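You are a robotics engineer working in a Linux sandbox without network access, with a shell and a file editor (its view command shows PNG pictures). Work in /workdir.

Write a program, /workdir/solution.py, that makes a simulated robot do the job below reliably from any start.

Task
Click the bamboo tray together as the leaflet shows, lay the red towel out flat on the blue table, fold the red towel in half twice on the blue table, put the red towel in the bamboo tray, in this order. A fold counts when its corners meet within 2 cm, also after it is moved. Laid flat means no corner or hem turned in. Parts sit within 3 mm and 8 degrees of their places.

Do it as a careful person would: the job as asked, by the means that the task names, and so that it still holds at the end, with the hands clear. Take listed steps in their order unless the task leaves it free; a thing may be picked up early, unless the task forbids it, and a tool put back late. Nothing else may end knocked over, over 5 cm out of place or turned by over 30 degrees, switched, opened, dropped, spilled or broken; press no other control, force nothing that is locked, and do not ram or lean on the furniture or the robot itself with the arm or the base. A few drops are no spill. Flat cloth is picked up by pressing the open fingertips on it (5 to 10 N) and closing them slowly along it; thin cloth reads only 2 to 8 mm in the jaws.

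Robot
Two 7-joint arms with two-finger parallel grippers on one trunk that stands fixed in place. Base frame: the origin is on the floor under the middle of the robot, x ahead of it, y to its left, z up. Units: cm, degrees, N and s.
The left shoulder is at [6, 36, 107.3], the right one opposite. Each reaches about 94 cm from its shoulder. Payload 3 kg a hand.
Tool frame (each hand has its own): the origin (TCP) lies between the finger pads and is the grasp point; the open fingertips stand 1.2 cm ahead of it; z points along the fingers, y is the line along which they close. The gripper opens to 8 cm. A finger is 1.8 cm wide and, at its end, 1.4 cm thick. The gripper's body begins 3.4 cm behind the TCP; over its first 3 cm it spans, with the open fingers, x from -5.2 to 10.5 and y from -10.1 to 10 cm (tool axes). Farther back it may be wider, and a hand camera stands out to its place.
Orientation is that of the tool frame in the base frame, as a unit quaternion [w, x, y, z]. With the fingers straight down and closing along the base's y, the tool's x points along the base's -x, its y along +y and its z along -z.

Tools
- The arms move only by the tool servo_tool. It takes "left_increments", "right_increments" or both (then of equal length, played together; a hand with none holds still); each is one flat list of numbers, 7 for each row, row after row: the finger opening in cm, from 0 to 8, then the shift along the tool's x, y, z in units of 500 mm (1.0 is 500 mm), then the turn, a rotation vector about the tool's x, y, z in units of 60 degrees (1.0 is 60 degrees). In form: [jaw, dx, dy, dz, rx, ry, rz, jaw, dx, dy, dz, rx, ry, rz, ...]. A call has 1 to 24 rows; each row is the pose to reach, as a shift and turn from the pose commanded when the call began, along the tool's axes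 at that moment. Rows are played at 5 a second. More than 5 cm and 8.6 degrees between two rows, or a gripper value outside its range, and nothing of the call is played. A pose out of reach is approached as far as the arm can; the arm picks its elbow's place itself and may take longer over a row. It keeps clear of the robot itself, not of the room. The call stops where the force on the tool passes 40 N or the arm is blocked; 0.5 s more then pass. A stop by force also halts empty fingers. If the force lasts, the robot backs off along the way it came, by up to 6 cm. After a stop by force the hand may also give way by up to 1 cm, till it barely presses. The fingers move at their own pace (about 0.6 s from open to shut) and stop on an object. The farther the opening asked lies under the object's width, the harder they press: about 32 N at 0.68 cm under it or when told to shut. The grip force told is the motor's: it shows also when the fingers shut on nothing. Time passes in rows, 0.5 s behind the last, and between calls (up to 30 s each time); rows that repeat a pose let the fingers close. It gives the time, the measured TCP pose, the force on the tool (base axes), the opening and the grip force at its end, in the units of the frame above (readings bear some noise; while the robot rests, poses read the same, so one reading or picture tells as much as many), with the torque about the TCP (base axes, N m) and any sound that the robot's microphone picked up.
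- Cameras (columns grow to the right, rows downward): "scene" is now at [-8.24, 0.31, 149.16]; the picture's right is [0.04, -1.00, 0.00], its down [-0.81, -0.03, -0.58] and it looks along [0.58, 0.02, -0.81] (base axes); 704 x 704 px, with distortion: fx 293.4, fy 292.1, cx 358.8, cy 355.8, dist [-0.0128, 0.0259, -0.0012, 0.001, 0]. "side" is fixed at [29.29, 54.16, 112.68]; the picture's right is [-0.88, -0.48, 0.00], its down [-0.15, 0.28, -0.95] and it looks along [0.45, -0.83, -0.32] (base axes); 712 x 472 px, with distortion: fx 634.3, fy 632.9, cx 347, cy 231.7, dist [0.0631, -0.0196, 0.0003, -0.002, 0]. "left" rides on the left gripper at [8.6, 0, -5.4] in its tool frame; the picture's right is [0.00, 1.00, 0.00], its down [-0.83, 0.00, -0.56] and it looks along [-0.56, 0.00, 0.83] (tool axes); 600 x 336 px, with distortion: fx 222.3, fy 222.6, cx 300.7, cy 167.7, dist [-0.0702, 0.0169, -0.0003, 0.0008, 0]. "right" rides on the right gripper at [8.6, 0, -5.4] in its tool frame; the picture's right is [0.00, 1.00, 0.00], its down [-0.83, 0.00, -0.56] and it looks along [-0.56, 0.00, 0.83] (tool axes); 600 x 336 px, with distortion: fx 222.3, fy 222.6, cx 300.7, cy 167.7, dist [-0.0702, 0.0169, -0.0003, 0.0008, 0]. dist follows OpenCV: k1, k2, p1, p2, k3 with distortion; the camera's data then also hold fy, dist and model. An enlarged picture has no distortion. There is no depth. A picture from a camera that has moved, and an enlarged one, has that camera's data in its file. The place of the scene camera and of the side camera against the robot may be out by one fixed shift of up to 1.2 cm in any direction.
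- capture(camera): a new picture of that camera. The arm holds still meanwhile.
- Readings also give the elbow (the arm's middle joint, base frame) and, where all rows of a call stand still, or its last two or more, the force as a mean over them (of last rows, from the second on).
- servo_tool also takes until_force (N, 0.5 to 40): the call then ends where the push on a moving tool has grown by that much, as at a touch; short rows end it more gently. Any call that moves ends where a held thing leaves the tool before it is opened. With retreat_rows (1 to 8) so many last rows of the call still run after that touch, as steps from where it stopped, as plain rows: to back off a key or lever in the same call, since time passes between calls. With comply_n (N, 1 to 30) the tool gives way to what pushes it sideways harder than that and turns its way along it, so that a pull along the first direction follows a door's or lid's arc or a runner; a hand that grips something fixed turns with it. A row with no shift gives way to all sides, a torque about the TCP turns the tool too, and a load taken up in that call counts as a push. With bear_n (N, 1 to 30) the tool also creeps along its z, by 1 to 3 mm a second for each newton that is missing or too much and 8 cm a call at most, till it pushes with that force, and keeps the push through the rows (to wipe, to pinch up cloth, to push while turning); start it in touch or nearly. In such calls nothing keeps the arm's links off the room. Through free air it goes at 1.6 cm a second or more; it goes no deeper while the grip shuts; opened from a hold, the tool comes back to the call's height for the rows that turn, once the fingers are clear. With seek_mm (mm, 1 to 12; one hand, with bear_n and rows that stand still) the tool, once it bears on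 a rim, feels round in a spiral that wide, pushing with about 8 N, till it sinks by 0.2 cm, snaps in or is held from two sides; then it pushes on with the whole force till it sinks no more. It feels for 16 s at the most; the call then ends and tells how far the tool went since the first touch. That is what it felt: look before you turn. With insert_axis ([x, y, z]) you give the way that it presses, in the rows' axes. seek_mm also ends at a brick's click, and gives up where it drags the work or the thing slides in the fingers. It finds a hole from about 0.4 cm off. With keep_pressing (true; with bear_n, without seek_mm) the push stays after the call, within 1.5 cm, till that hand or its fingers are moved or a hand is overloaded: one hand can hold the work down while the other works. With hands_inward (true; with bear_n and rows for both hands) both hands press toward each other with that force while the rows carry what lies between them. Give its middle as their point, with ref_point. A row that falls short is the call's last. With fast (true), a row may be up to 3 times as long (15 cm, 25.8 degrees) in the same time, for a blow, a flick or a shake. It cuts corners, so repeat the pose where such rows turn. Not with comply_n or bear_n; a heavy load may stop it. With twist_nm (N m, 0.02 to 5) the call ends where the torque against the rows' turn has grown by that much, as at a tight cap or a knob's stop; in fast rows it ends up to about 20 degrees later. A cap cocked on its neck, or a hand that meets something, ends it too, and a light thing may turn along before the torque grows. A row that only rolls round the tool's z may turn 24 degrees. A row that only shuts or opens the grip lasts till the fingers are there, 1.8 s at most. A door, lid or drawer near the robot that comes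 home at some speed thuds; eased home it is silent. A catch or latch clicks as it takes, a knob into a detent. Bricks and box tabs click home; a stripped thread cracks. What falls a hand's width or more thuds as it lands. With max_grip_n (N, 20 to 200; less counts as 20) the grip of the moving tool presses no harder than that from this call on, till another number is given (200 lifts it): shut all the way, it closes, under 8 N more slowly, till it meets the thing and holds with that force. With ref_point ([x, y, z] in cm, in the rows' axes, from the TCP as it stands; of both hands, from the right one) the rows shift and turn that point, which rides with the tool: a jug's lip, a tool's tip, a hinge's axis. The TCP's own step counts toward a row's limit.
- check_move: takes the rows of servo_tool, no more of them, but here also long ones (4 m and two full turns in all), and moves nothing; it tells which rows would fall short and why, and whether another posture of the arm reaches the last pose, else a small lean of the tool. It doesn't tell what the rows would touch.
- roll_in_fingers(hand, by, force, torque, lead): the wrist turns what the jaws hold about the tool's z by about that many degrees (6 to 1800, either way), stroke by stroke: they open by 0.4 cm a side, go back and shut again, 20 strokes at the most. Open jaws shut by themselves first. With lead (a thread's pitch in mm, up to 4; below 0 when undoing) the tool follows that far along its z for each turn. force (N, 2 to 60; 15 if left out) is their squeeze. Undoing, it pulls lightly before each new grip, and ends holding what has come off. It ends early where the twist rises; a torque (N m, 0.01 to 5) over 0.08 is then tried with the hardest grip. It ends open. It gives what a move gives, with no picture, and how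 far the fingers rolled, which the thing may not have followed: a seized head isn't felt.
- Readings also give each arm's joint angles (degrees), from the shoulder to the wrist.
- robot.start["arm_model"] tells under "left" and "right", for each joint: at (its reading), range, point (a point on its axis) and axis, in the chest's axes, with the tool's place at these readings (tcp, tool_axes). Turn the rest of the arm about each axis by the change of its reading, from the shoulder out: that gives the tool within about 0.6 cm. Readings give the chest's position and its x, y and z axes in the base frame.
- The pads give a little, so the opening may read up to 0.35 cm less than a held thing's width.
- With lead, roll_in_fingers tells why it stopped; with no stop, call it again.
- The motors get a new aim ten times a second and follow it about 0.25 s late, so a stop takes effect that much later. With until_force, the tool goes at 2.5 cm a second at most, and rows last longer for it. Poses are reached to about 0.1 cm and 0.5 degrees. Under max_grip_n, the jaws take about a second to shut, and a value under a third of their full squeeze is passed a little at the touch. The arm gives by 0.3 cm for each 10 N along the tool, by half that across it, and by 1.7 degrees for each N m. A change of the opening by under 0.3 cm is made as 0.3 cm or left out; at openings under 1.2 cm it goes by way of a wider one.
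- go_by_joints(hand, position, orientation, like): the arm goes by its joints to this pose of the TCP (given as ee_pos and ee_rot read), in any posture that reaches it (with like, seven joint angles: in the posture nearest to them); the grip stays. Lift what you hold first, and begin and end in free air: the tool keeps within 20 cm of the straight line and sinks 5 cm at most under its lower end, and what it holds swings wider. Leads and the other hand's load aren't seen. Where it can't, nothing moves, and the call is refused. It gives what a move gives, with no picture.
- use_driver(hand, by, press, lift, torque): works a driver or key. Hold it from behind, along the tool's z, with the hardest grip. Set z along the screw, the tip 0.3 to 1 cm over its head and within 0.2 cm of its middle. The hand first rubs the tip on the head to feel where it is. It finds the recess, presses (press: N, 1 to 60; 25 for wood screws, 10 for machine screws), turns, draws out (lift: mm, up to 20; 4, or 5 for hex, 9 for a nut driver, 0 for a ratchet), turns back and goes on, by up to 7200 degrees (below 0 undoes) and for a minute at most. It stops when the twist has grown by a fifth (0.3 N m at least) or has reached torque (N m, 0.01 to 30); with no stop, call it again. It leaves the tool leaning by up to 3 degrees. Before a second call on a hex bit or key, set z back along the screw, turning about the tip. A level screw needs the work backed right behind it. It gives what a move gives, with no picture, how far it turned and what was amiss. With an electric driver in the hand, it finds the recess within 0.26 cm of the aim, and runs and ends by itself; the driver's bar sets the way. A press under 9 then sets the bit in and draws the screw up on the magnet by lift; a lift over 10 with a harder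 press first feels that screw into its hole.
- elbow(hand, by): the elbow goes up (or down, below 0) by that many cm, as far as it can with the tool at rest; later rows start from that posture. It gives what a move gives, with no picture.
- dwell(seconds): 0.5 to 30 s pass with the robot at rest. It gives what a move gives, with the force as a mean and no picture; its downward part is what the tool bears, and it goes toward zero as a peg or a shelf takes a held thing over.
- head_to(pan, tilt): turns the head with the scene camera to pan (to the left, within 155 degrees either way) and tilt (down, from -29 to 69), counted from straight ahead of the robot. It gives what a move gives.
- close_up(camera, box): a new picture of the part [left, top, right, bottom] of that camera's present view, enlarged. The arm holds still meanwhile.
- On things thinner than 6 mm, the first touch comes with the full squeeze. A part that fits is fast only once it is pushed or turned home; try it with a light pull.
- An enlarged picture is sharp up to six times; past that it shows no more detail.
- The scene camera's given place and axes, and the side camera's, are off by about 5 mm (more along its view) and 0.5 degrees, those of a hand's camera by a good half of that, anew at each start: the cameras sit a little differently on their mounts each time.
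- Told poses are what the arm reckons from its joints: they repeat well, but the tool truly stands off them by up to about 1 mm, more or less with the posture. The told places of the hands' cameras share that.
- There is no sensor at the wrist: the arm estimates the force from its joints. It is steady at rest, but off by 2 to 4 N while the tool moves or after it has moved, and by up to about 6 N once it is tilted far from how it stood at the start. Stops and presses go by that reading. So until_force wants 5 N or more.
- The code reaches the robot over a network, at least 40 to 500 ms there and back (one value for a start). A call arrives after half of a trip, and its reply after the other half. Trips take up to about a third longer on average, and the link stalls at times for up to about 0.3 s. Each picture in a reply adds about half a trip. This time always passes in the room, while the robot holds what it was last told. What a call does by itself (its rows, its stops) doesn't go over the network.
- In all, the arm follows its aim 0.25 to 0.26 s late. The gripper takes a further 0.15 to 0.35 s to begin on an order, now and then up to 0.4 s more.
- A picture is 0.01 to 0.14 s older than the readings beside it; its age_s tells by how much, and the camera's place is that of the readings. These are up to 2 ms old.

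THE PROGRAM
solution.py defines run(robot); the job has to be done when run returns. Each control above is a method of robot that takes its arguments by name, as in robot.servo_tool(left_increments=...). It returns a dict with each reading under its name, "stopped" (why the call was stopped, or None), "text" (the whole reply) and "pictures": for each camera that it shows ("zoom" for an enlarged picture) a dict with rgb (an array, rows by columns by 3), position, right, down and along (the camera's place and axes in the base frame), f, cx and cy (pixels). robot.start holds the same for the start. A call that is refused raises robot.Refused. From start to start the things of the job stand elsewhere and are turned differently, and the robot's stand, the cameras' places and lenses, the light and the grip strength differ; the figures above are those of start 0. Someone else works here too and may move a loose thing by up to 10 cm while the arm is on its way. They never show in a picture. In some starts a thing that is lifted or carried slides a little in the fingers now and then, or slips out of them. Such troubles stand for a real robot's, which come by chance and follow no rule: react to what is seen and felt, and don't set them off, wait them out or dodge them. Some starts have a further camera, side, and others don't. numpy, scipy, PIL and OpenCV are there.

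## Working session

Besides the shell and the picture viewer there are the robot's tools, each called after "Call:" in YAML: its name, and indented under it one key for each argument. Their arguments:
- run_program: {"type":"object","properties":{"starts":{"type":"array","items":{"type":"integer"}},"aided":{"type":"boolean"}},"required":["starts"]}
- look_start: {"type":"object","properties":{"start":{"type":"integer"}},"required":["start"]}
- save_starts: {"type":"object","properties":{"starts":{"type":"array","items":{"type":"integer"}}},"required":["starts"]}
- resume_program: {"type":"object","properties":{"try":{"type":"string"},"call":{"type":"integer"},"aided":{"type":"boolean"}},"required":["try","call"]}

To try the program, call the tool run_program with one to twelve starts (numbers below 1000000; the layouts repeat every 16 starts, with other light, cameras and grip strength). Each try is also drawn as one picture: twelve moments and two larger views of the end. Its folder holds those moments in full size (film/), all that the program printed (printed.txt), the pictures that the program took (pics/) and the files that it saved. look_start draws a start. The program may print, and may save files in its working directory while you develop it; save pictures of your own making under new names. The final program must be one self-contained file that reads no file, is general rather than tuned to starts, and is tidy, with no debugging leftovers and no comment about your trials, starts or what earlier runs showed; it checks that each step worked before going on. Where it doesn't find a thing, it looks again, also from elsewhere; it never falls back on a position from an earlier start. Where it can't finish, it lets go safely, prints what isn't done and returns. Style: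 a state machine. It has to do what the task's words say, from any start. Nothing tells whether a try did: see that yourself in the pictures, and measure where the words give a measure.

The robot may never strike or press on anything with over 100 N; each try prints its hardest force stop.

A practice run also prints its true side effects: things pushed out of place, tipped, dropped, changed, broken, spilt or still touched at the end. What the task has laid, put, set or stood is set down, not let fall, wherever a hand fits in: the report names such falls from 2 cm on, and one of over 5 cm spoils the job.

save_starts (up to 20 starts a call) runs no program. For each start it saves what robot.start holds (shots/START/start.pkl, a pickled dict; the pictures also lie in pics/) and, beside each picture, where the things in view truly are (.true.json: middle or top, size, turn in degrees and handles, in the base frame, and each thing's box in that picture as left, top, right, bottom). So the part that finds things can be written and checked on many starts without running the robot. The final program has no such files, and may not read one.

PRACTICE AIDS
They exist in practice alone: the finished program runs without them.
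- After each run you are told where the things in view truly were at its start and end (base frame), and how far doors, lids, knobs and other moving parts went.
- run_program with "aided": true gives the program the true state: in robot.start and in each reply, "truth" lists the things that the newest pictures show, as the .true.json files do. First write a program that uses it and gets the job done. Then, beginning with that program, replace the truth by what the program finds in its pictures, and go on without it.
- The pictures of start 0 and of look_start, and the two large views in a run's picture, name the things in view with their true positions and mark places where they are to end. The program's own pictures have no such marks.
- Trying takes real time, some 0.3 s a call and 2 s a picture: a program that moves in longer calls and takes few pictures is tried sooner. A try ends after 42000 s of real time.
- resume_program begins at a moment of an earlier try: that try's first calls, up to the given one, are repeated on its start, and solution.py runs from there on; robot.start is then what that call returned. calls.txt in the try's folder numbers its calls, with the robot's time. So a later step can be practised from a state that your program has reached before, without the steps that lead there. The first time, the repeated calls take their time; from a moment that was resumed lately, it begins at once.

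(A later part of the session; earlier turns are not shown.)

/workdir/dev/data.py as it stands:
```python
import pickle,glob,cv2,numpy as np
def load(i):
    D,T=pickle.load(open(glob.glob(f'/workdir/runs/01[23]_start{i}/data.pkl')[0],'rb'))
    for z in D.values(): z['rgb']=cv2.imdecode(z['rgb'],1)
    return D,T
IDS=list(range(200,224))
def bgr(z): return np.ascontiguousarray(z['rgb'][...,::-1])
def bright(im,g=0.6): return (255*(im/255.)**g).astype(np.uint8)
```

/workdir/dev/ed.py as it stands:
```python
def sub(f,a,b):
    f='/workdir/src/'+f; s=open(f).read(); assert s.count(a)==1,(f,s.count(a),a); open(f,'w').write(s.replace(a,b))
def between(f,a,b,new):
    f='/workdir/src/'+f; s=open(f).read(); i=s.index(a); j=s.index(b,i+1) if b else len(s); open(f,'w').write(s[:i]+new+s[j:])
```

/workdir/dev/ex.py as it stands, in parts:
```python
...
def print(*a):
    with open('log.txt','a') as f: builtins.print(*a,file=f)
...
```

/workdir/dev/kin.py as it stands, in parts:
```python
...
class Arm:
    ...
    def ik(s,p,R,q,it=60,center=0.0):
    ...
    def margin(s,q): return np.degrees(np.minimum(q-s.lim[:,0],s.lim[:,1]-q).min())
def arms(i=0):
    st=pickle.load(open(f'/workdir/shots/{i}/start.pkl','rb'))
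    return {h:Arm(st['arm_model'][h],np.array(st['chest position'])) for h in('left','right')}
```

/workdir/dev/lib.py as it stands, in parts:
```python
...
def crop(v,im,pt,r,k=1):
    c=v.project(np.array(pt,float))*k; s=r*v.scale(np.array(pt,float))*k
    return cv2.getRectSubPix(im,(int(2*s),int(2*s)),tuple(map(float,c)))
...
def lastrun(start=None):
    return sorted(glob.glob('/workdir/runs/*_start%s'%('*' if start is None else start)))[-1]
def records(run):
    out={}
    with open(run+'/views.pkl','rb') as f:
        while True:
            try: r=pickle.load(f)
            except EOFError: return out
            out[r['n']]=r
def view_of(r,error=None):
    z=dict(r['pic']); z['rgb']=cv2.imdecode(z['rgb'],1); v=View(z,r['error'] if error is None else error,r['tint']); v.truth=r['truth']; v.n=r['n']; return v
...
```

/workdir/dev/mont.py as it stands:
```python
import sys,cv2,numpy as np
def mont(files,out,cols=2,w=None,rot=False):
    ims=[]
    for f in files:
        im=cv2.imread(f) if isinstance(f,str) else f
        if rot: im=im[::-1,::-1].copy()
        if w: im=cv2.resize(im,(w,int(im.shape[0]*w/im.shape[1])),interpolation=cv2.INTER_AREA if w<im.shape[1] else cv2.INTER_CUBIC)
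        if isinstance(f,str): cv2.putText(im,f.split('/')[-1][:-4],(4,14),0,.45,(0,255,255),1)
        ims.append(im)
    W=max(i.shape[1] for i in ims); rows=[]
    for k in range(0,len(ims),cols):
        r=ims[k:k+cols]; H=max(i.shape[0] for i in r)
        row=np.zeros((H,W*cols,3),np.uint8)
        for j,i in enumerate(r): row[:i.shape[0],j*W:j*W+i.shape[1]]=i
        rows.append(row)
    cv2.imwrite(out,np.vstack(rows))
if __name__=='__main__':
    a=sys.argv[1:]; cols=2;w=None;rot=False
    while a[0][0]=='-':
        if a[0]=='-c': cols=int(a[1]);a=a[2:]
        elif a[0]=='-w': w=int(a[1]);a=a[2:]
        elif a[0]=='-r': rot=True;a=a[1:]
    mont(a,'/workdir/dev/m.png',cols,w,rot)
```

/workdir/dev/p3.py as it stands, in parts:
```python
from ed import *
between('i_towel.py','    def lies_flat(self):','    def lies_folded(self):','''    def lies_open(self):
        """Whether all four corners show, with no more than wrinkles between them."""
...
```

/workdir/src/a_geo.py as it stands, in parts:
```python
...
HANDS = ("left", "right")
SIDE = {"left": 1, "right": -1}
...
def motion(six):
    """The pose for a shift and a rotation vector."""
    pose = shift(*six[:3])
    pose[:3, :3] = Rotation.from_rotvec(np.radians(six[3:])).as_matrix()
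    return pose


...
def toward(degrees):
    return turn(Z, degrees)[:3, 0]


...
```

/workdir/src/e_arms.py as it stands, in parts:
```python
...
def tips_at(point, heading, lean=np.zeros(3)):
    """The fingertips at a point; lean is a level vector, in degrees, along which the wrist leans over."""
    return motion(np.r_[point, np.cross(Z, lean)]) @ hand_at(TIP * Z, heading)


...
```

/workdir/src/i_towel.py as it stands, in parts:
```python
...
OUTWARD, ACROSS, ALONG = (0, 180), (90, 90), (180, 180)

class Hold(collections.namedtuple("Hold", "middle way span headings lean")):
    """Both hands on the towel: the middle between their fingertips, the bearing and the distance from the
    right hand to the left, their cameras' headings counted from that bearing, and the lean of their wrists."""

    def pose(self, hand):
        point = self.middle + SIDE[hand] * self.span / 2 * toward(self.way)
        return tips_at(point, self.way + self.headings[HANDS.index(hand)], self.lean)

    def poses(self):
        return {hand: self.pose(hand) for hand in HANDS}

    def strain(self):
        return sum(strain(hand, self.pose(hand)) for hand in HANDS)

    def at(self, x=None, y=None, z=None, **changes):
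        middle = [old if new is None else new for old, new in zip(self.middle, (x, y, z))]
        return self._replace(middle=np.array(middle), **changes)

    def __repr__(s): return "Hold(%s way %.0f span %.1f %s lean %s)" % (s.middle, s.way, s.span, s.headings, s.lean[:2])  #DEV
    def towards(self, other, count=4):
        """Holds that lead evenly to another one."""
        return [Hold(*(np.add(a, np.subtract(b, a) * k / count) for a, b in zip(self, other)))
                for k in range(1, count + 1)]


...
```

```bash
cd /workdir/runs && for s in 15 2; do tail -n +8 $(ls -d *_start$s | tail -1)/log.txt | grep -v "== judge" | cut -c1-230 | head -90; done
```

```text
  27.1 scene [-0.05  0.31 -0.03  0.26  0.21  0.15] [0.85 0.86] [ 40.22 -15.07  74.  ]
  27.1   towel 7 0.24 [19.76 20.72 16.74 15.76] [ 5.19  2.69 13.44 13.44] 0.69
  27.1    seen [56.47 15.   55.72 -4.75 76.22 -1.75 72.22 14.5 ] true [54.7, 15.1, 76.2, 56.1, -4.6, 74.1, 75.0, -2.3, 74.5, 75.1, 11.8, 74.1] 80.20 0.23
  27.1 == spread 4
  27.1   corners [-5.86 37.46 -6.2  -6.67 43.03 -1.55  4.39  5.43]
  27.1   hold Hold([65.53 -0.28 74.93] way 8 span 16.7 (0, 180) lean [-14.84  -2.17])
  33.4      ! {'fast': True} ['left hand out of reach, approached as far as the arm can: row 11 (row 11: the arm would meet the other arm; sh', 'right hand out of reach, approached as far as the arm can: row 11 (row 11: the arm wo
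  33.4 TROUBLE a hand was stopped on its way: stopped in row 12 (left hand): the arm was blocked (arm near the other arm); the commanded pose is now the measured one
  33.4 == recover 4
  38.3   elbow left [0.09, 17.01, 133.21] [-60.7, -49.5, 30.6, 154.6, 23.9, 72.2, -47.3]
  41.1      ! joints [] [] [('left', [35.0, 49.96, 107.99], [7, -48, -28, 155, -22, 71, -6]), ('right', [34.94, -50.05, 107.94], [-26, -42, 0, 156, 0, 67, -26])]
  41.1   towel 8 0.24 [19.76 20.72 16.74 15.76] [ 5.44  2.62 13.62 13.56] 0.62
  41.1    seen [56.47 15.   55.72 -4.75 76.22 -1.75 72.22 14.5 ] true [54.7, 15.1, 76.2, 56.1, -4.6, 74.1, 75.0, -2.3, 74.5, 75.1, 11.8, 74.1] 80.20 0.23
  41.1 == spread 4
  41.1   corners [-5.85 37.48 -6.18 -6.66 43.06 -1.52  4.43  5.47]
  41.1   hold Hold([65.53 -0.28 74.93] way 8 span 16.7 (0, 180) lean [-14.84  -2.17])
  46.5      ! {'fast': True} ['left hand out of reach, approached as far as the arm can: row 11 (row 11: the arm would meet the other arm; sh', 'right hand out of reach, approached as far as the arm can: row 11 (row 11: the arm wo
  46.5 TROUBLE a hand was stopped on its way: stopped in row 12 (left hand): the arm was blocked (arm near the other arm); the commanded pose is now the measured one
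  46.5 == recover 4
  51.2   elbow left [0.32, 16.9, 133.19] [-61.1, -49.6, 30.7, 154.6, 24.5, 72.1, -47.7]
  54.0      ! joints [] [] [('left', [35.01, 49.98, 108.02], [7, -48, -28, 154, -22, 71, -6]), ('right', [34.96, -49.94, 108.03], [-24, -42, -1, 156, -1, 67, -25])]
  54.0   towel 9 0.24 [19.54 21.18 16.74 15.76] [ 5.12  0.94 13.5  13.44] 0.69
  54.0    seen [56.47 15.   55.22 -4.5  76.22 -1.75 72.22 14.5 ] true [54.7, 15.1, 76.2, 56.1, -4.6, 74.1, 75.0, -2.3, 74.5, 75.1, 11.8, 74.1] 80.20 0.23
  54.0 == spread 4
  54.0   corners [-6.01 35.37 -6.54 -6.99 43.04 -1.55  4.38  5.43]
  54.0   hold Hold([65.33 -0.15 74.93] way 7 span 17.2 (0, 180) lean [-14.87  -1.95])
  59.6      ! {'fast': True} ['left hand out of reach, approached as far as the arm can: row 11 (row 11: the arm would meet the other arm; sh', 'right hand out of reach, approached as far as the arm can: row 11 (row 11: the arm wo
  59.6 TROUBLE a hand was stopped on its way: stopped in row 12 (left hand): the arm was blocked (arm near the other arm); the commanded pose is now the measured one
  59.6 == recover 4
  64.5   elbow left [-0.1, 17.69, 133.61] [-59.5, -48.4, 29.3, 154.5, 23.1, 71.5, -46.7]
  67.2      ! joints [] [] [('left', [35.05, 50.02, 108.0], [6, -48, -28, 154, -22, 71, -6]), ('right', [34.96, -49.98, 107.93], [-24, -42, -1, 156, -1, 67, -25])]
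  67.2   towel 10 0.24 [19.76 20.72 16.74 15.76] [ 5.25  2.62 13.5  13.62] 0.68
  67.2    seen [56.47 15.   55.72 -4.75 76.22 -1.75 72.22 14.5 ] true [54.7, 15.1, 76.2, 56.1, -4.6, 74.1, 75.0, -2.3, 74.5, 75.1, 11.8, 74.1] 80.20 0.23
  67.2 == spread 4
  67.2   corners [-5.86 37.46 -6.2  -6.67 43.06 -1.53  4.42  5.46]
  67.2   hold Hold([65.53 -0.28 74.93] way 8 span 16.7 (0, 180) lean [-14.84  -2.17])
  72.8      ! {'fast': True} ['left hand out of reach, approached as far as the arm can: row 11 (row 11: the arm would meet the other arm; sh', 'right hand out of reach, approached as far as the arm can: row 11 (row 11: the arm wo
  72.8 TROUBLE a hand was stopped on its way: stopped in row 12 (left hand): the arm was blocked (arm near the other arm); the commanded pose is now the measured one
  72.8 == recover 4
  77.5   elbow left [0.3, 17.07, 133.3] [-60.9, -49.2, 30.6, 154.4, 24.1, 72.0, -47.8]
  80.3      ! joints [] [] [('left', [34.97, 50.04, 107.97], [6, -48, -28, 155, -22, 71, -6]), ('right', [35.02, -50.03, 108.05], [-24, -42, -2, 155, -1, 67, -25])]
  80.3   towel 11 0.24 [19.76 20.72 16.74 15.76] [ 5.5   2.69 13.62 13.62] 0.62
  80.3    seen [56.47 15.   55.72 -4.75 76.22 -1.75 72.22 14.5 ] true [54.7, 15.1, 76.2, 56.1, -4.6, 74.1, 75.0, -2.3, 74.5, 75.1, 11.8, 74.1] 80.20 0.23
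  80.3 == spread 4
  80.3   corners [-5.83 37.49 -6.18 -6.65 43.07 -1.52  4.44  5.48]
  80.3   hold Hold([65.53 -0.28 74.93] way 8 span 16.7 (0, 180) lean [-14.84  -2.17])
  85.7      ! {'fast': True} ['left hand out of reach, approached as far as the arm can: row 11 (row 11: the arm would meet the other arm; sh', 'right hand out of reach, approached as far as the arm can: row 11 (row 11: the arm wo
  85.7 TROUBLE a hand was stopped on its way: stopped in row 12 (left hand): the arm was blocked (arm near the other arm); the commanded pose is now the measured one
  85.7 == recover 4
  90.7   elbow left [0.51, 16.98, 133.31] [-61.4, -49.2, 31.1, 154.3, 24.2, 72.2, -47.7]
  93.5      ! joints [] [] [('left', [35.01, 50.02, 108.01], [6, -48, -28, 155, -22, 71, -6]), ('right', [35.06, -49.98, 107.94], [-24, -42, -2, 155, -1, 67, -24])]
  93.5   towel 12 0.24 [19.54 21.18 16.74 15.76] [ 5.62  0.94 13.44 13.5 ] 0.62
  93.5    seen [56.47 15.   55.22 -4.5  76.22 -1.75 72.22 14.5 ] true [54.7, 15.1, 76.2, 56.1, -4.6, 74.1, 75.0, -2.3, 74.5, 75.1, 11.8, 74.1] 80.20 0.23
  93.5 == spread 4
  93.5   corners [-5.96 35.42 -6.54 -6.99 43.04 -1.55  4.44  5.48]
  93.5   hold Hold([65.33 -0.15 74.93] way 7 span 17.2 (0, 180) lean [-14.87  -1.95])
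  98.9      ! {'fast': True} ['left hand out of reach, approached as far as the arm can: row 11 (row 11: the arm would meet the other arm; sh', 'right hand out of reach, approached as far as the arm can: row 11 (row 11: the arm wo
  98.9 TROUBLE a hand was stopped on its way: stopped in row 12 (left hand): the arm was blocked (arm near the other arm); the commanded pose is now the measured one
  98.9 == recover 4
 103.9   elbow left [0.39, 17.0, 133.32] [-61.2, -49.3, 30.9, 154.3, 24.1, 72.2, -47.6]
 106.6      ! joints [] [] [('left', [35.05, 50.03, 108.04], [7, -48, -28, 154, -22, 71, -6]), ('right', [34.89, -50.01, 108.01], [-24, -42, -2, 156, -1, 67, -24])]
 106.6   towel 13 0.24 [19.54 20.9  16.92 15.76] [ 5.56  1.   14.   13.5 ] 0.62
 106.6    seen [56.47 15.   55.22 -4.5  75.97 -2.   72.22 14.5 ] true [54.7, 15.1, 76.2, 56.1, -4.6, 74.1, 75.0, -2.3, 74.5, 75.1, 11.8, 74.1] 80.20 0.23
 106.6 == spread 4
 106.6   corners [-5.96 35.42 -6.47 -6.85 43.42 -1.92  4.43  5.48]
 106.6   hold Hold([65.23 -0.27 74.93] way 7 span 16.9 (0, 180) lean [-14.89  -1.79])
 111.9      ! {'fast': True} ['left hand out of reach, approached as far as the arm can: row 11 (row 11: the arm would meet the other arm; sh', 'right hand out of reach, approached as far as the arm can: row 11 (row 11: the arm wo
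 113.5      ! {} ['left hand out of reach, approached as far as the arm can: row 1 (row 1: the arm would meet the other arm; shor'] [('left', array([6.76, 2.74]))] [('left', [72.55, 1.51, 89.76], [162, -74, -104, 82, -87, 74, -107
 115.5      ! joints [] [] [('left', [73.31, 0.69, 96.02], [164, -71, -100, 78, -83, 78, -112]), ('right', [55.77, -2.89, 90.48], [3, 21, 30, 124, -36, 28, 54])]
 116.5      ! {} ['left hand out of reach, approached as far as the arm can: row 1 (row 1: the arm would meet the other arm; shor'] [('left', array([9.42, 0.19]))] [('left', [73.32, 0.65, 92.51], [164, -73, -103, 79, -85, 76, -111
 116.5 TROUBLE the left hand does not reach its goal
 116.5 == recover 4
 117.4      ! {} ['right hand out of reach, approached as far as the arm can: row 1 (row 1: the arm would meet the other arm; sho'] [('left', array([3.03, 0.  ])), ('right', array([5.37, 0.  ]))] [('left', [73.35, 0.75, 95.48], [1
 118.7      ! {'fast': True} ['right hand out of reach, approached as far as the arm can: row 1 (row 1: the arm would meet the other arm; sho'] [('left', array([ 63.57, 173.12])), ('right', array([53.7 , 16.31]))] [('left', [73.32
 127.3   towel 14 0.24 [19.54 21.18 16.74 15.76] [ 5.19  0.94 13.44 12.75] 0.68
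 127.3    seen [56.47 15.   55.22 -4.5  76.22 -1.75 72.22 14.5 ] true [54.7, 15.1, 76.2, 56.1, -4.6, 74.1, 75.0, -2.3, 74.5, 75.1, 11.8, 74.1] 80.20 0.23
 127.3 == spread 4
 127.3   corners [-6.01 35.38 -6.54 -6.99 42.96 -1.62  4.32  5.36]
 127.3   hold Hold([65.33 -0.15 74.93] way 7 span 17.2 (0, 180) lean [-14.87  -1.95])
 131.8      ! {'fast': True} ['left hand out of reach, approached as far as the arm can: row 11 (row 11: the arm would meet the other arm; sh', 'right hand out of reach, approached as far as the arm can: row 11 (row 11: the arm wo
 132.7      ! {} ['left hand out of reach, approached as far as the arm can: row 1 (row 1: the arm would meet the other arm; shor'] [('left', array([7.33, 3.8 ]))] [('left', [72.65, 2.22, 90.25], [160, -75, -102, 83, -87, 75, -106
 134.7      ! joints [] [] [('left', [73.54, 0.93, 96.04], [163, -72, -100, 78, -84, 79, -112]), ('right', [56.24, -2.55, 90.2], [6, 22, 28, 123, -34, 29, 52])]
 135.6      ! {} ['left hand out of reach, approached as far as the arm can: row 1 (row 1: the arm would meet the other arm; shor'] [('left', array([10.95,  0.19]))] [('left', [73.47, 0.87, 94.04], [163, -73, -101, 79, -85, 77, -1
 135.6 TROUBLE the left hand does not reach its goal
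 135.6 == recover 4
 137.3      ! {} ['right hand out of reach, approached as far as the arm can: row 1 (row 1: the arm would meet the other arm; sho'] [('left', array([3.07, 0.12])), ('right', array([5.39, 0.  ]))] [('left', [73.53, 0.9, 96.97], [16
 138.6      ! {'fast': True} ['right hand out of reach, approached as far as the arm can: row 1 (row 1: the arm would meet the other arm; sho'] [('left', array([ 63.39, 172.67])), ('right', array([54.3 , 16.27]))] [('left', [73.52
 146.9 END real 398.99 cpu 5.65
  32.4 scene [-0.94  0.2  -0.57 -0.02 -0.16  0.57] [0.92 0.86] [40.45  0.14 74.  ]
  32.4   towel 7 1.03 [49.76 35.25 49.75 35.  ] [2.19 0.25 3.44 2.  ] 1.11
  32.4    seen [46.7  49.5  45.95 -0.25 81.2  -0.5  81.7  49.25] true [45.8, -0.7, 74.1, 81.2, -0.6, 74.1, 81.4, 49.2, 74.1, 45.9, 49.3, 74.1] 74.20 1.00
  32.4   slack [-0.37 -0.11 -0.11 -0.36 -0.86 -0.36] 0
  32.4 == fold 4
  44.5   pinch [('left', array([80.58, 24.23, 74.44]), 0.23), ('right', array([49.35, 24.75, 74.44]), 0.23)]
  65.2   towel 8 0.50 [22.76 35.75 24.3  34.76] [6.   0.88 4.56 2.75] 0.63
  65.2    seen [38.45 27.   38.95  4.25 74.7   3.75 73.2  28.  ] true [38.7, 27.5, 71.1, 72.5, 28.1, 74.1, 73.0, 28.0, 74.2, 37.9, 28.0, 72.8] 75.80 0.51
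  65.2   folded? [1.35 1.05] 1.00 0.90
  65.2 == fold_again 4
  72.6   posture left [  26.  -14.   -8.  169. -141.   23.   65.] [0.01 0.31]
  73.8      ! joints [] [] [('left', [37.94, 24.7, 88.56], [27, -14, -9, 169, -141, 23, 65]), ('right', [37.97, 6.47, 88.6], [78, 14, -19, 136, -82, 34, 43])]
  73.8   posture right [ 78.  14. -19. 136. -82.  34.  43.] [0.09 0.44]
  76.8      ! joints [] [] [('left', [37.95, 24.7, 88.57], [27, -14, -9, 169, -141, 23, 65]), ('right', [37.98, 6.52, 88.58], [15, 19, 46, 136, -92, 49, 44])]
  83.5   clamped [(1.09, array([-6. ,  0.6,  7.2])), (0.27, array([ 2.8,  1.2, -0.9]))]
  97.1   out 2.70 [56.1, 13.7, 74.3, 37.7, 17.0, 71.1, 39.9, 25.9, 74.1, 69.9, 26.3, 83.1] 83.20 0.50
 111.2      ! {'fast': True} ['left hand out of reach, approached as far as the arm can: row 6 (row 6: joint 5, 6 at its end (1 is at the sho'] [('left', array([14.43, 51.52])), ('right', array([25.83, 52.69]))] [('left', [36.1, 3
 112.4      ! {} ['left hand out of reach, approached as far as the arm can: row 1 (row 1: joint 5, 6 at its end (1 is at the sho'] [('left', array([14.36, 51.47]))] [('left', [36.15, 37.12, 101.75], [-23, -27, 13, 151, -164, -33,
 117.9      ! joints [] [] [('left', [34.99, 50.05, 108.02], [23, -57, -41, 153, -34, 78, 6]), ('right', [35.75, -24.81, 102.62], [33, -52, -12, 174, -28, 43, -6])]
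 121.7   towel 10 0.31 [29.5  16.73 28.   16.55] [3.   5.25 4.06 2.62] 0.59
 121.7    seen [40.95 27.5  41.45 -2.   57.95  0.75 57.45 28.75] true [53.3, 13.6, 74.3, 37.4, 16.9, 71.1, 39.5, 25.8, 74.1, 39.7, 27.1, 74.3] 77.00 0.30
 121.7   folded? [4.55 7.05] 1.25 -0.30
 121.7 == spread 4
 121.7   corners [-9.04 34.52 -5.57 -6.08 34.42 -8.7  -6.32 -4.81]
 121.7   hold Hold([44.2 12.8 74.7] way 91 span 25.5 (0, 180) lean [-0.  0.])
 131.9   pinch [('left', array([44.  , 25.55, 74.28]), 0.86), ('right', array([44.45,  0.14, 74.29]), 0.23)]
 146.0   stretched 41.93 0.86 0.23 [ 0.2 -4.9  1.4] [ 0.1  4.8 -1.1]
 162.2   towel 11 0.30 [26.06 29.19  9.6  27.86] [ 0.44  7.5   0.81 27.5 ] 3.84
 162.2    seen [39.2  25.75 43.2   0.   71.2   8.25 65.2  15.75] true [71.4, 8.6, 74.2, 43.7, 3.8, 74.1, 62.2, 14.6, 74.6, 41.6, 27.4, 74.1] 79.30 0.32
 162.2 == spread 4
 162.2   corners [ -8.15  30.77  -9.41 -10.38  21.79   9.42  -5.25  -7.72]
 162.2   hold Hold([56.36  7.   74.7 ] way 16 span 25.2 (0, 180) lean [0. 0.])
 173.9   pinch [('left', array([68.6 , 10.56, 74.22]), 0.23), ('right', array([44.45,  3.5 , 74.84]), 0.9)]
 181.0   stretched 26.85 0.23 0.74 [ 0.  -0.9 -0.3] [-0.5  2.2 -1.7]
 204.4   towel 12 0.21 [31.15 25.31 29.96  2.24] [ 8.62  3.12  1.88 13.  ] 4.51
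 204.4    seen [46.2  35.   41.2   4.25 65.45 11.5  48.2  36.  ] true [48.0, 36.0, 74.1, 49.2, 5.4, 74.1, 51.1, 20.1, 74.1, 61.6, 16.1, 74.1] 79.70 0.23
 204.4 == spread 4
 204.4   corners [-9.48 21.12 -8.44 -9.42 14.72 -8.82 13.19  9.93]
 204.4   hold Hold([46.67 19.14 74.7 ] way 81 span 27.2 (0, 180) lean [0. 0.])
 213.2   pinch [('left', array([48.95, 32.5 , 74.29]), 0.23), ('right', array([44.43,  5.83, 74.4 ]), 0.0)]
 219.8   pinch [('right', array([44.52,  5.84, 74.37]), 0.23)]
 227.4   stretched 30.33 0.23 0.23 [-0.4  1.1 -0.3] [-0.1  0.3 -2.2]
 245.3   towel 13 0.79 [35.   38.32 35.01 37.59] [2.44 7.56 3.88 7.75] 0.46
 245.3    seen [43.45 40.5  43.45  5.5  80.7  -3.5  79.95 31.5 ] true [41.9, 40.4, 74.1, 48.8, 8.5, 74.4, 76.3, -3.3, 74.1, 68.7, 28.8, 74.1] 76.00 0.77
 245.3 == spread 4
 245.3   corners [-10.67  25.75  -6.01   5.68  79.73  -8.72  -3.7   47.87]
 245.3   hold Hold([44.65 23.   74.7 ] way 90 span 28.6 (90, 90) lean [-0.  0.])
 256.1   pinch [('left', array([44.7 , 35.03, 74.24]), 0.23), ('right', array([44.67, 11.3 , 74.27]), 0.43)]
 263.4   stretched 25.36 0.23 0.27 [-0.5  0.6  0.9] [ 0.1  0.3 -1.9]
 281.5   towel 14 0.81 [33.03 39.6  31.54 45.54] [0.12 3.62 0.06 3.19] 3.28
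 281.5    seen [41.7  38.   43.2   5.   82.45 -0.25 86.7  31.  ] true [41.3, 37.8, 74.1, 49.4, 4.8, 75.1, 82.4, -0.6, 74.1, 80.8, 29.6, 74.3] 77.10 0.81
 281.5 == spread 4
 281.5   corners [-10.71  16.77   0.08   4.97 143.32   5.72  -3.91  81.25]
 281.5   hold Hold([43.65 21.55 74.7 ] way 93 span 26.6 (90, 90) lean [-0. -0.])
 296.0   pinch [('left', array([43.09, 32.55, 74.24]), 0.23), ('right', array([44.31, 10.58, 74.3 ]), 0.55)]
 303.3   stretched 23.34 0.23 0.23 [-0.4 -0.3  1. ] [ 0.1  0.3 -2.1]
 325.6   towel 15 0.82 [33.03 38.68 36.28 40.98] [3.81 3.38 2.62 2.56] 1.69
 325.6    seen [44.7  39.5  46.2   6.5  83.7  -3.   85.2  33.25] true [44.0, 39.2, 74.1, 51.5, 7.4, 75.3, 83.5, -3.3, 74.1, 77.5, 30.0, 74.1] 76.60 0.81
 325.6 == spread 4
 325.6   corners [-10.37  22.3   -2.56  13.57 118.95  -4.52  -0.49  84.76]
 325.6   hold Hold([46.65 23.05 74.7 ] way 93 span 26.6 (90, 90) lean [-0. -0.])
 335.9   pinch [('left', array([46.15, 34.14, 74.22]), 0.23), ('right', array([47.3 , 12.04, 74.31]), 0.23)]
 342.5   stretched 22.26 0.23 0.23 [-1.5 -1.8 -0.6] [ 1.1 -0.1 -1.1]
 344.9      ! {} ['right hand out of reach, approached as far as the arm can: row 6 (row 6: the arm is stretched; short by 0.5 cm'] [] 
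 359.6   towel 16 0.64 [28.99 30.01 33.91 38.51] [3.81 3.94 4.31 7.31] 2.10
 359.6    seen [41.45 37.5  45.2   8.75 74.7   3.25 79.95 36.75] true [40.7, 37.0, 74.1, 51.5, 8.1, 74.1, 71.3, 4.6, 74.6, 74.3, 33.9, 74.4] 78.00 0.64
 359.6 == spread 4
 359.6   corners [ -9.11  31.25  -9.3  -10.03 104.85  -8.64  -4.84  77.84]
 359.6   hold Hold([60.5   8.95 74.82] way -11 span 26.0 (0, 180) lean [-7.86  1.47])
 371.1   pinch [('left', array([73.5 ,  6.52, 74.44]), 0.2), ('right', array([47.84, 11.53, 74.4 ]), 0.7)]
 379.5   stretched 29.27 0.20 0.59 [0.1 0.3 0.7] [-0.7  0.2 -0.6]
 393.9 END real 2576.08 cpu 7.64
```

```bash
cd /workdir/dev && python3 - <<'E'
from lib import *
R=records(lastrun(2)); ims=[]
for n in (8,9,10,13,14,15):
    v=view_of(R[n]); im=bright(v.rgb[...,::-1].astype(np.uint8),.7).copy(); im=crop(v,im,(58,17,74),28).copy(); im=cv2.resize(im,(440,440),interpolation=cv2.INTER_CUBIC); cv2.putText(im,str(n),(4,18),0,.6,(0,255,255),2); ims.append(im)
mont(ims,'m.png',3,440)
E
```

```text
(no output)
```

View /workdir/dev/m.png

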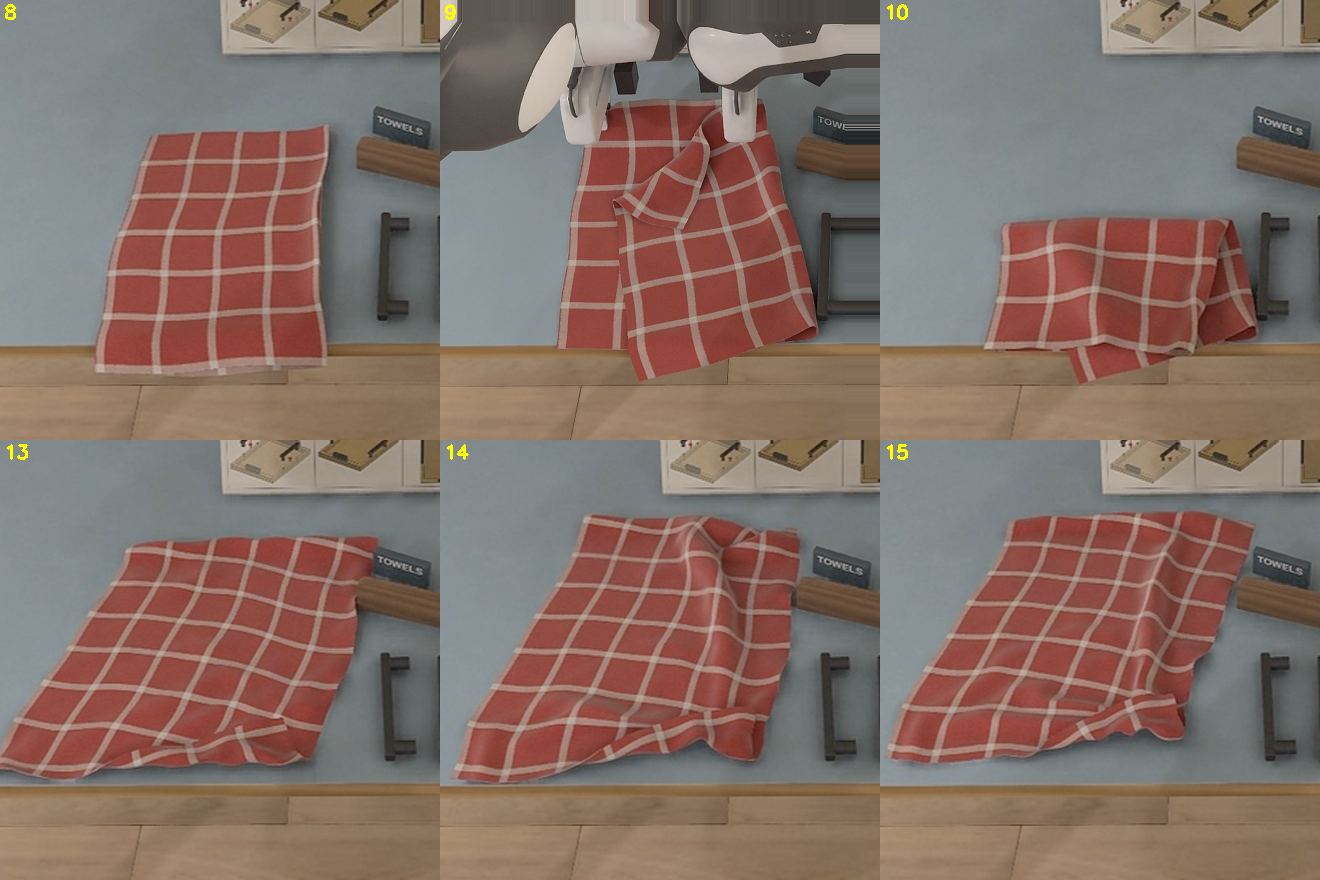

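```bash
cd /workdir/dev && cat > p4.py <<'E'
from ed import *
sub('i_towel.py','''"middle way span headings lean")):''','''"middle way span headings lean splay", defaults=[0])):''')
sub('i_towel.py','''their cameras' headings counted from that bearing, and the lean of their wrists."""''','''their cameras' headings counted from that bearing, how their wrists lean together
    and how far each leans away from the other."""''')
sub('i_towel.py','''        point = self.middle + SIDE[hand] * self.span / 2 * toward(self.way)
        return tips_at(point, self.way + self.headings[HANDS.index(hand)], self.lean)
''','''        outward = SIDE[hand] * toward(self.way)
        return (motion(np.r_[self.middle + self.span / 2 * outward, np.cross(Z, self.lean)])
                @ tips_at(0 * X, self.way + self.headings[HANDS.index(hand)], self.splay * outward))
''')
E
python3 p4.py; cat > t22.py <<'E'
from lib import *
import kin
A=kin.arms(0); rng=np.random.default_rng(0)
print(np.degrees(A['left'].lim).round().tolist())
for x0 in (30.3,45.3):
  yc=.73*x0-21
  for L,S in ((45,0),(45,20),(65,0),(65,20),(65,35),(80,20),(80,35)):
    out=[]
    for h in HANDS:
        H=lambda x,z,l:Hold(np.array([x0+x,yc,74+z]),90,20,OUTWARD,-l*X,S).pose(h)
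        path=[H(-3,-2,L),H(-1,8,L),H(3,22,35),H(3,35,20),H(-4,33,15),H(10,24,10),H(30,6,0),H(16,14,30),H(1,2,L)]
        best=(-99,None)
        for k in range(14):
            q=rng.uniform(*A[h].lim.T)*.7+.3*A[h].lim.mean(1); m=99;q0=None
            for P in path:
                q,ok=A[h].ik(P[:3,3],P[:3,:3],q,40,.15)
                if not ok: m=-99;break
                if q0 is None: q0=q
                m=min(m,A[h].margin(q))
            if m>best[0]: best=(m,np.degrees(q0).round().astype(int).tolist())
        out.append('%s %.0f %s'%(h,*best))
    print(x0,L,S,*out)
E
timeout 550 python3 t22.py
```

```text
[[-164.0, 164.0], [-99.0, 99.0], [-164.0, 164.0], [6.0, 174.0], [-164.0, 164.0], [-33.0, 179.0], [-209.0, 119.0]]
30.3 45 0 left 5 [-6, -88, 141, 153, 116, 24, -63] right 11 [-69, -36, 141, 151, -112, 24, 101]
30.3 45 20 left 2 [-11, 44, 46, 166, -161, 73, 79] right 0 [79, 27, -12, 159, -146, 49, 119]
30.3 65 0 left 7 [18, 54, 45, 157, -125, 105, 85] right 10 [127, 47, -38, 150, -91, 37, 101]
30.3 65 20 left -99 None right -99 None
30.3 65 35 left -99 None right -99 None
30.3 80 20 left -99 None right -99 None
30.3 80 35 left -99 None right -99 None
45.3 45 0 left 4 [-53, 57, 53, 158, -160, 68, 40] right 19 [61, 37, -8, 127, -110, 33, 71]
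45.3 45 20 left -99 None right 11 [-10, 55, 49, 136, -153, 56, 61]
45.3 65 0 left -99 None right 12 [87, 46, -25, 127, -107, 45, 86]
45.3 65 20 left -99 None right -99 None
45.3 65 35 left -99 None right -99 None
45.3 80 20 left -99 None right -99 None
45.3 80 35 left -99 None right -99 None
```

```bash
cd /workdir && wc -l src/*.py dev/*.py | tail -60 && cat dev/build.py && cat dev/devtools.py
```

```text
   107 src/b_shapes.py
   214 src/c_view.py
   136 src/d_find.py
   174 src/e_arms.py
    39 src/f_eyes.py
   132 src/g_place.py
   326 src/h_assembly.py
   357 src/i_towel.py
    47 src/z_job.py
    63 dev/base0.py
     6 dev/build.py
     8 dev/data.py
    41 dev/devtools.py
    65 dev/e1.py
    51 dev/e2.py
    23 dev/e3.py
    45 dev/e4.py
    29 dev/e5.py
    29 dev/e6.py
     4 dev/ed.py
    87 dev/ex.py
    49 dev/ex2.py
   334 dev/g_tray_old.py
     4 dev/ids.py
    31 dev/kin.py
    41 dev/lib.py
     7 dev/mkexp.py
    23 dev/mont.py
    63 dev/p1.py
    14 dev/p2.py
   126 dev/p3.py
    10 dev/p4.py
    12 dev/show.py
    27 dev/t1.py
    22 dev/t10.py
    19 dev/t11.py
    12 dev/t12.py
    14 dev/t13.py
    11 dev/t14.py
    42 dev/t15.py
    19 dev/t16.py
    17 dev/t16b.py
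    14 dev/t17.py
     2 dev/t18.py
    10 dev/t19.py
    28 dev/t2.py
    11 dev/t20.py
    14 dev/t21.py
    22 dev/t22.py
    24 dev/t3.py
     8 dev/t4.py
    16 dev/t5.py
    12 dev/t6.py
    24 dev/t7.py
    23 dev/t8.py
    24 dev/t9.py
    18 dev/truth.py
     6 dev/x1.py
     9 dev/x2.py
  3239 total
"""build.py [final] [extra dev files...]"""
import sys,glob,re
a=sys.argv[1:]; src=''.join(open(f).read() for f in sorted(glob.glob('/workdir/src/[a-z]_*.py')))
if a[:1]==['final']: src=''.join(l for l in src.splitlines(True) if '#DEV' not in l)
else: src+='\n'+''.join(open('/workdir/dev/'+f).read()+'\n' for f in ['devtools.py']+a)
compile(src,'solution.py','exec'); open('/workdir/solution.py','w').write(src)
import builtins, pickle, os, traceback
np.set_printoptions(precision=2,suppress=True,linewidth=220)
LOGT=[0]
def log(*a):
    with open('log.txt','a') as f: builtins.print('%6.1f'%LOGT[0],*['%.2f'%x if isinstance(x,(float,np.floating)) else x for x in a],file=f)
def extra(r): return [l[:110] for l in r['text'].split('\n') if l and not l.startswith(('stops so far','left_','right_','t:','chest','head','left j','right j','truth'))]
def note(arms,plan,options):
    r=arms.reading; LOGT[0]=r['t']; e=extra(r)
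    bad=[(h,apart(arms.pose(h),rows[-1][1])) for h,rows in plan.items() if np.any(apart(arms.pose(h),rows[-1][1])>[.8,3])]
    expected=isinstance(options,dict) and ('until_force' in options or 'seek_mm' in options or 'bear_n' in options)
    if expected: e=[l for l in e if 'heard' in l or 'short' in l or 'left the' in l]; bad=[]
    if e or bad or options=='joints':
        log('     !',options,e,bad,[(h,r[h+'_ee_pos'],np.round(r[h+'_joint angles']).astype(int).tolist()) for h in (plan or HANDS)] if bad or options=='joints' else '')
TRUTH={}; NPIC=[0]
def keep(eyes,camera,view,r):
    LOGT[0]=eyes.arms.reading['t']; NPIC[0]+=1
    z=dict(r['pictures']['zoom']); z['rgb']=cv2.imencode('.jpg',z['rgb'],[1,95])[1]
    view.n=NPIC[0]; view.truth=r.get('truth',[])
    with open('views.pkl','ab') as f: pickle.dump(dict(n=NPIC[0],t=LOGT[0],camera=camera,pic=z,error=eyes.error[camera],tint=view.tint,truth=view.truth,pose={h:eyes.arms.pose(h) for h in HANDS},width={h:eyes.arms.width(h) for h in HANDS}),f)
DEVNAMES={'board':'back board','block':'name block','rail':'black side rail','tray':'bamboo tray'}
def versus(view,kind,pose):
    sh=TRAY if kind=='tray' else SHAPES[kind]; c=carry(pose,(sh.low+sh.high)/2+[0,0,.38*(kind=='tray')])
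    ts=[t for t in view.truth if t['name']==DEVNAMES[kind] and 'centre' in t]
    if not ts: return ''
    t=min(ts,key=lambda t:np.linalg.norm(t['centre']-c))
    return 'err %s yaw %.1f tilt %s/%.1f'%(pose[:3,:3].T@(c-t['centre']),wrap(bearing(pose[:,0])-t['yaw']-90*(kind in('rail','tray')),0,180),t['tilt'],np.degrees(np.arccos(np.clip(pose[2,2],-1,1))))
def true_towel(view):
    for t in view.truth:
        if t['name']=='red towel': return np.array(t['own_corners']).ravel().round(1).tolist(),t['top_z'],t['lies_open']
    return ()
def start_no(robot):
    import re
    m=re.search(r'start(\d+)',os.getcwd()); return int(m.group(1)) if m else -1
class V:
    along=3.2; across=1.2; headings=(90,90); press=6; dy=0; ease=0.5; like=True; out=1.0; back=1.0
    @staticmethod
    def peek(job): pass
    @staticmethod
    def release(job,low):
        job.arms.follow({h:[low.pose(h)] for h in HANDS})
        job.arms.grip(HANDS,3.0); job.lead(low.at(span=low.span+8),low.at(span=low.span+8,z=TOP+12),step=1.5)
```

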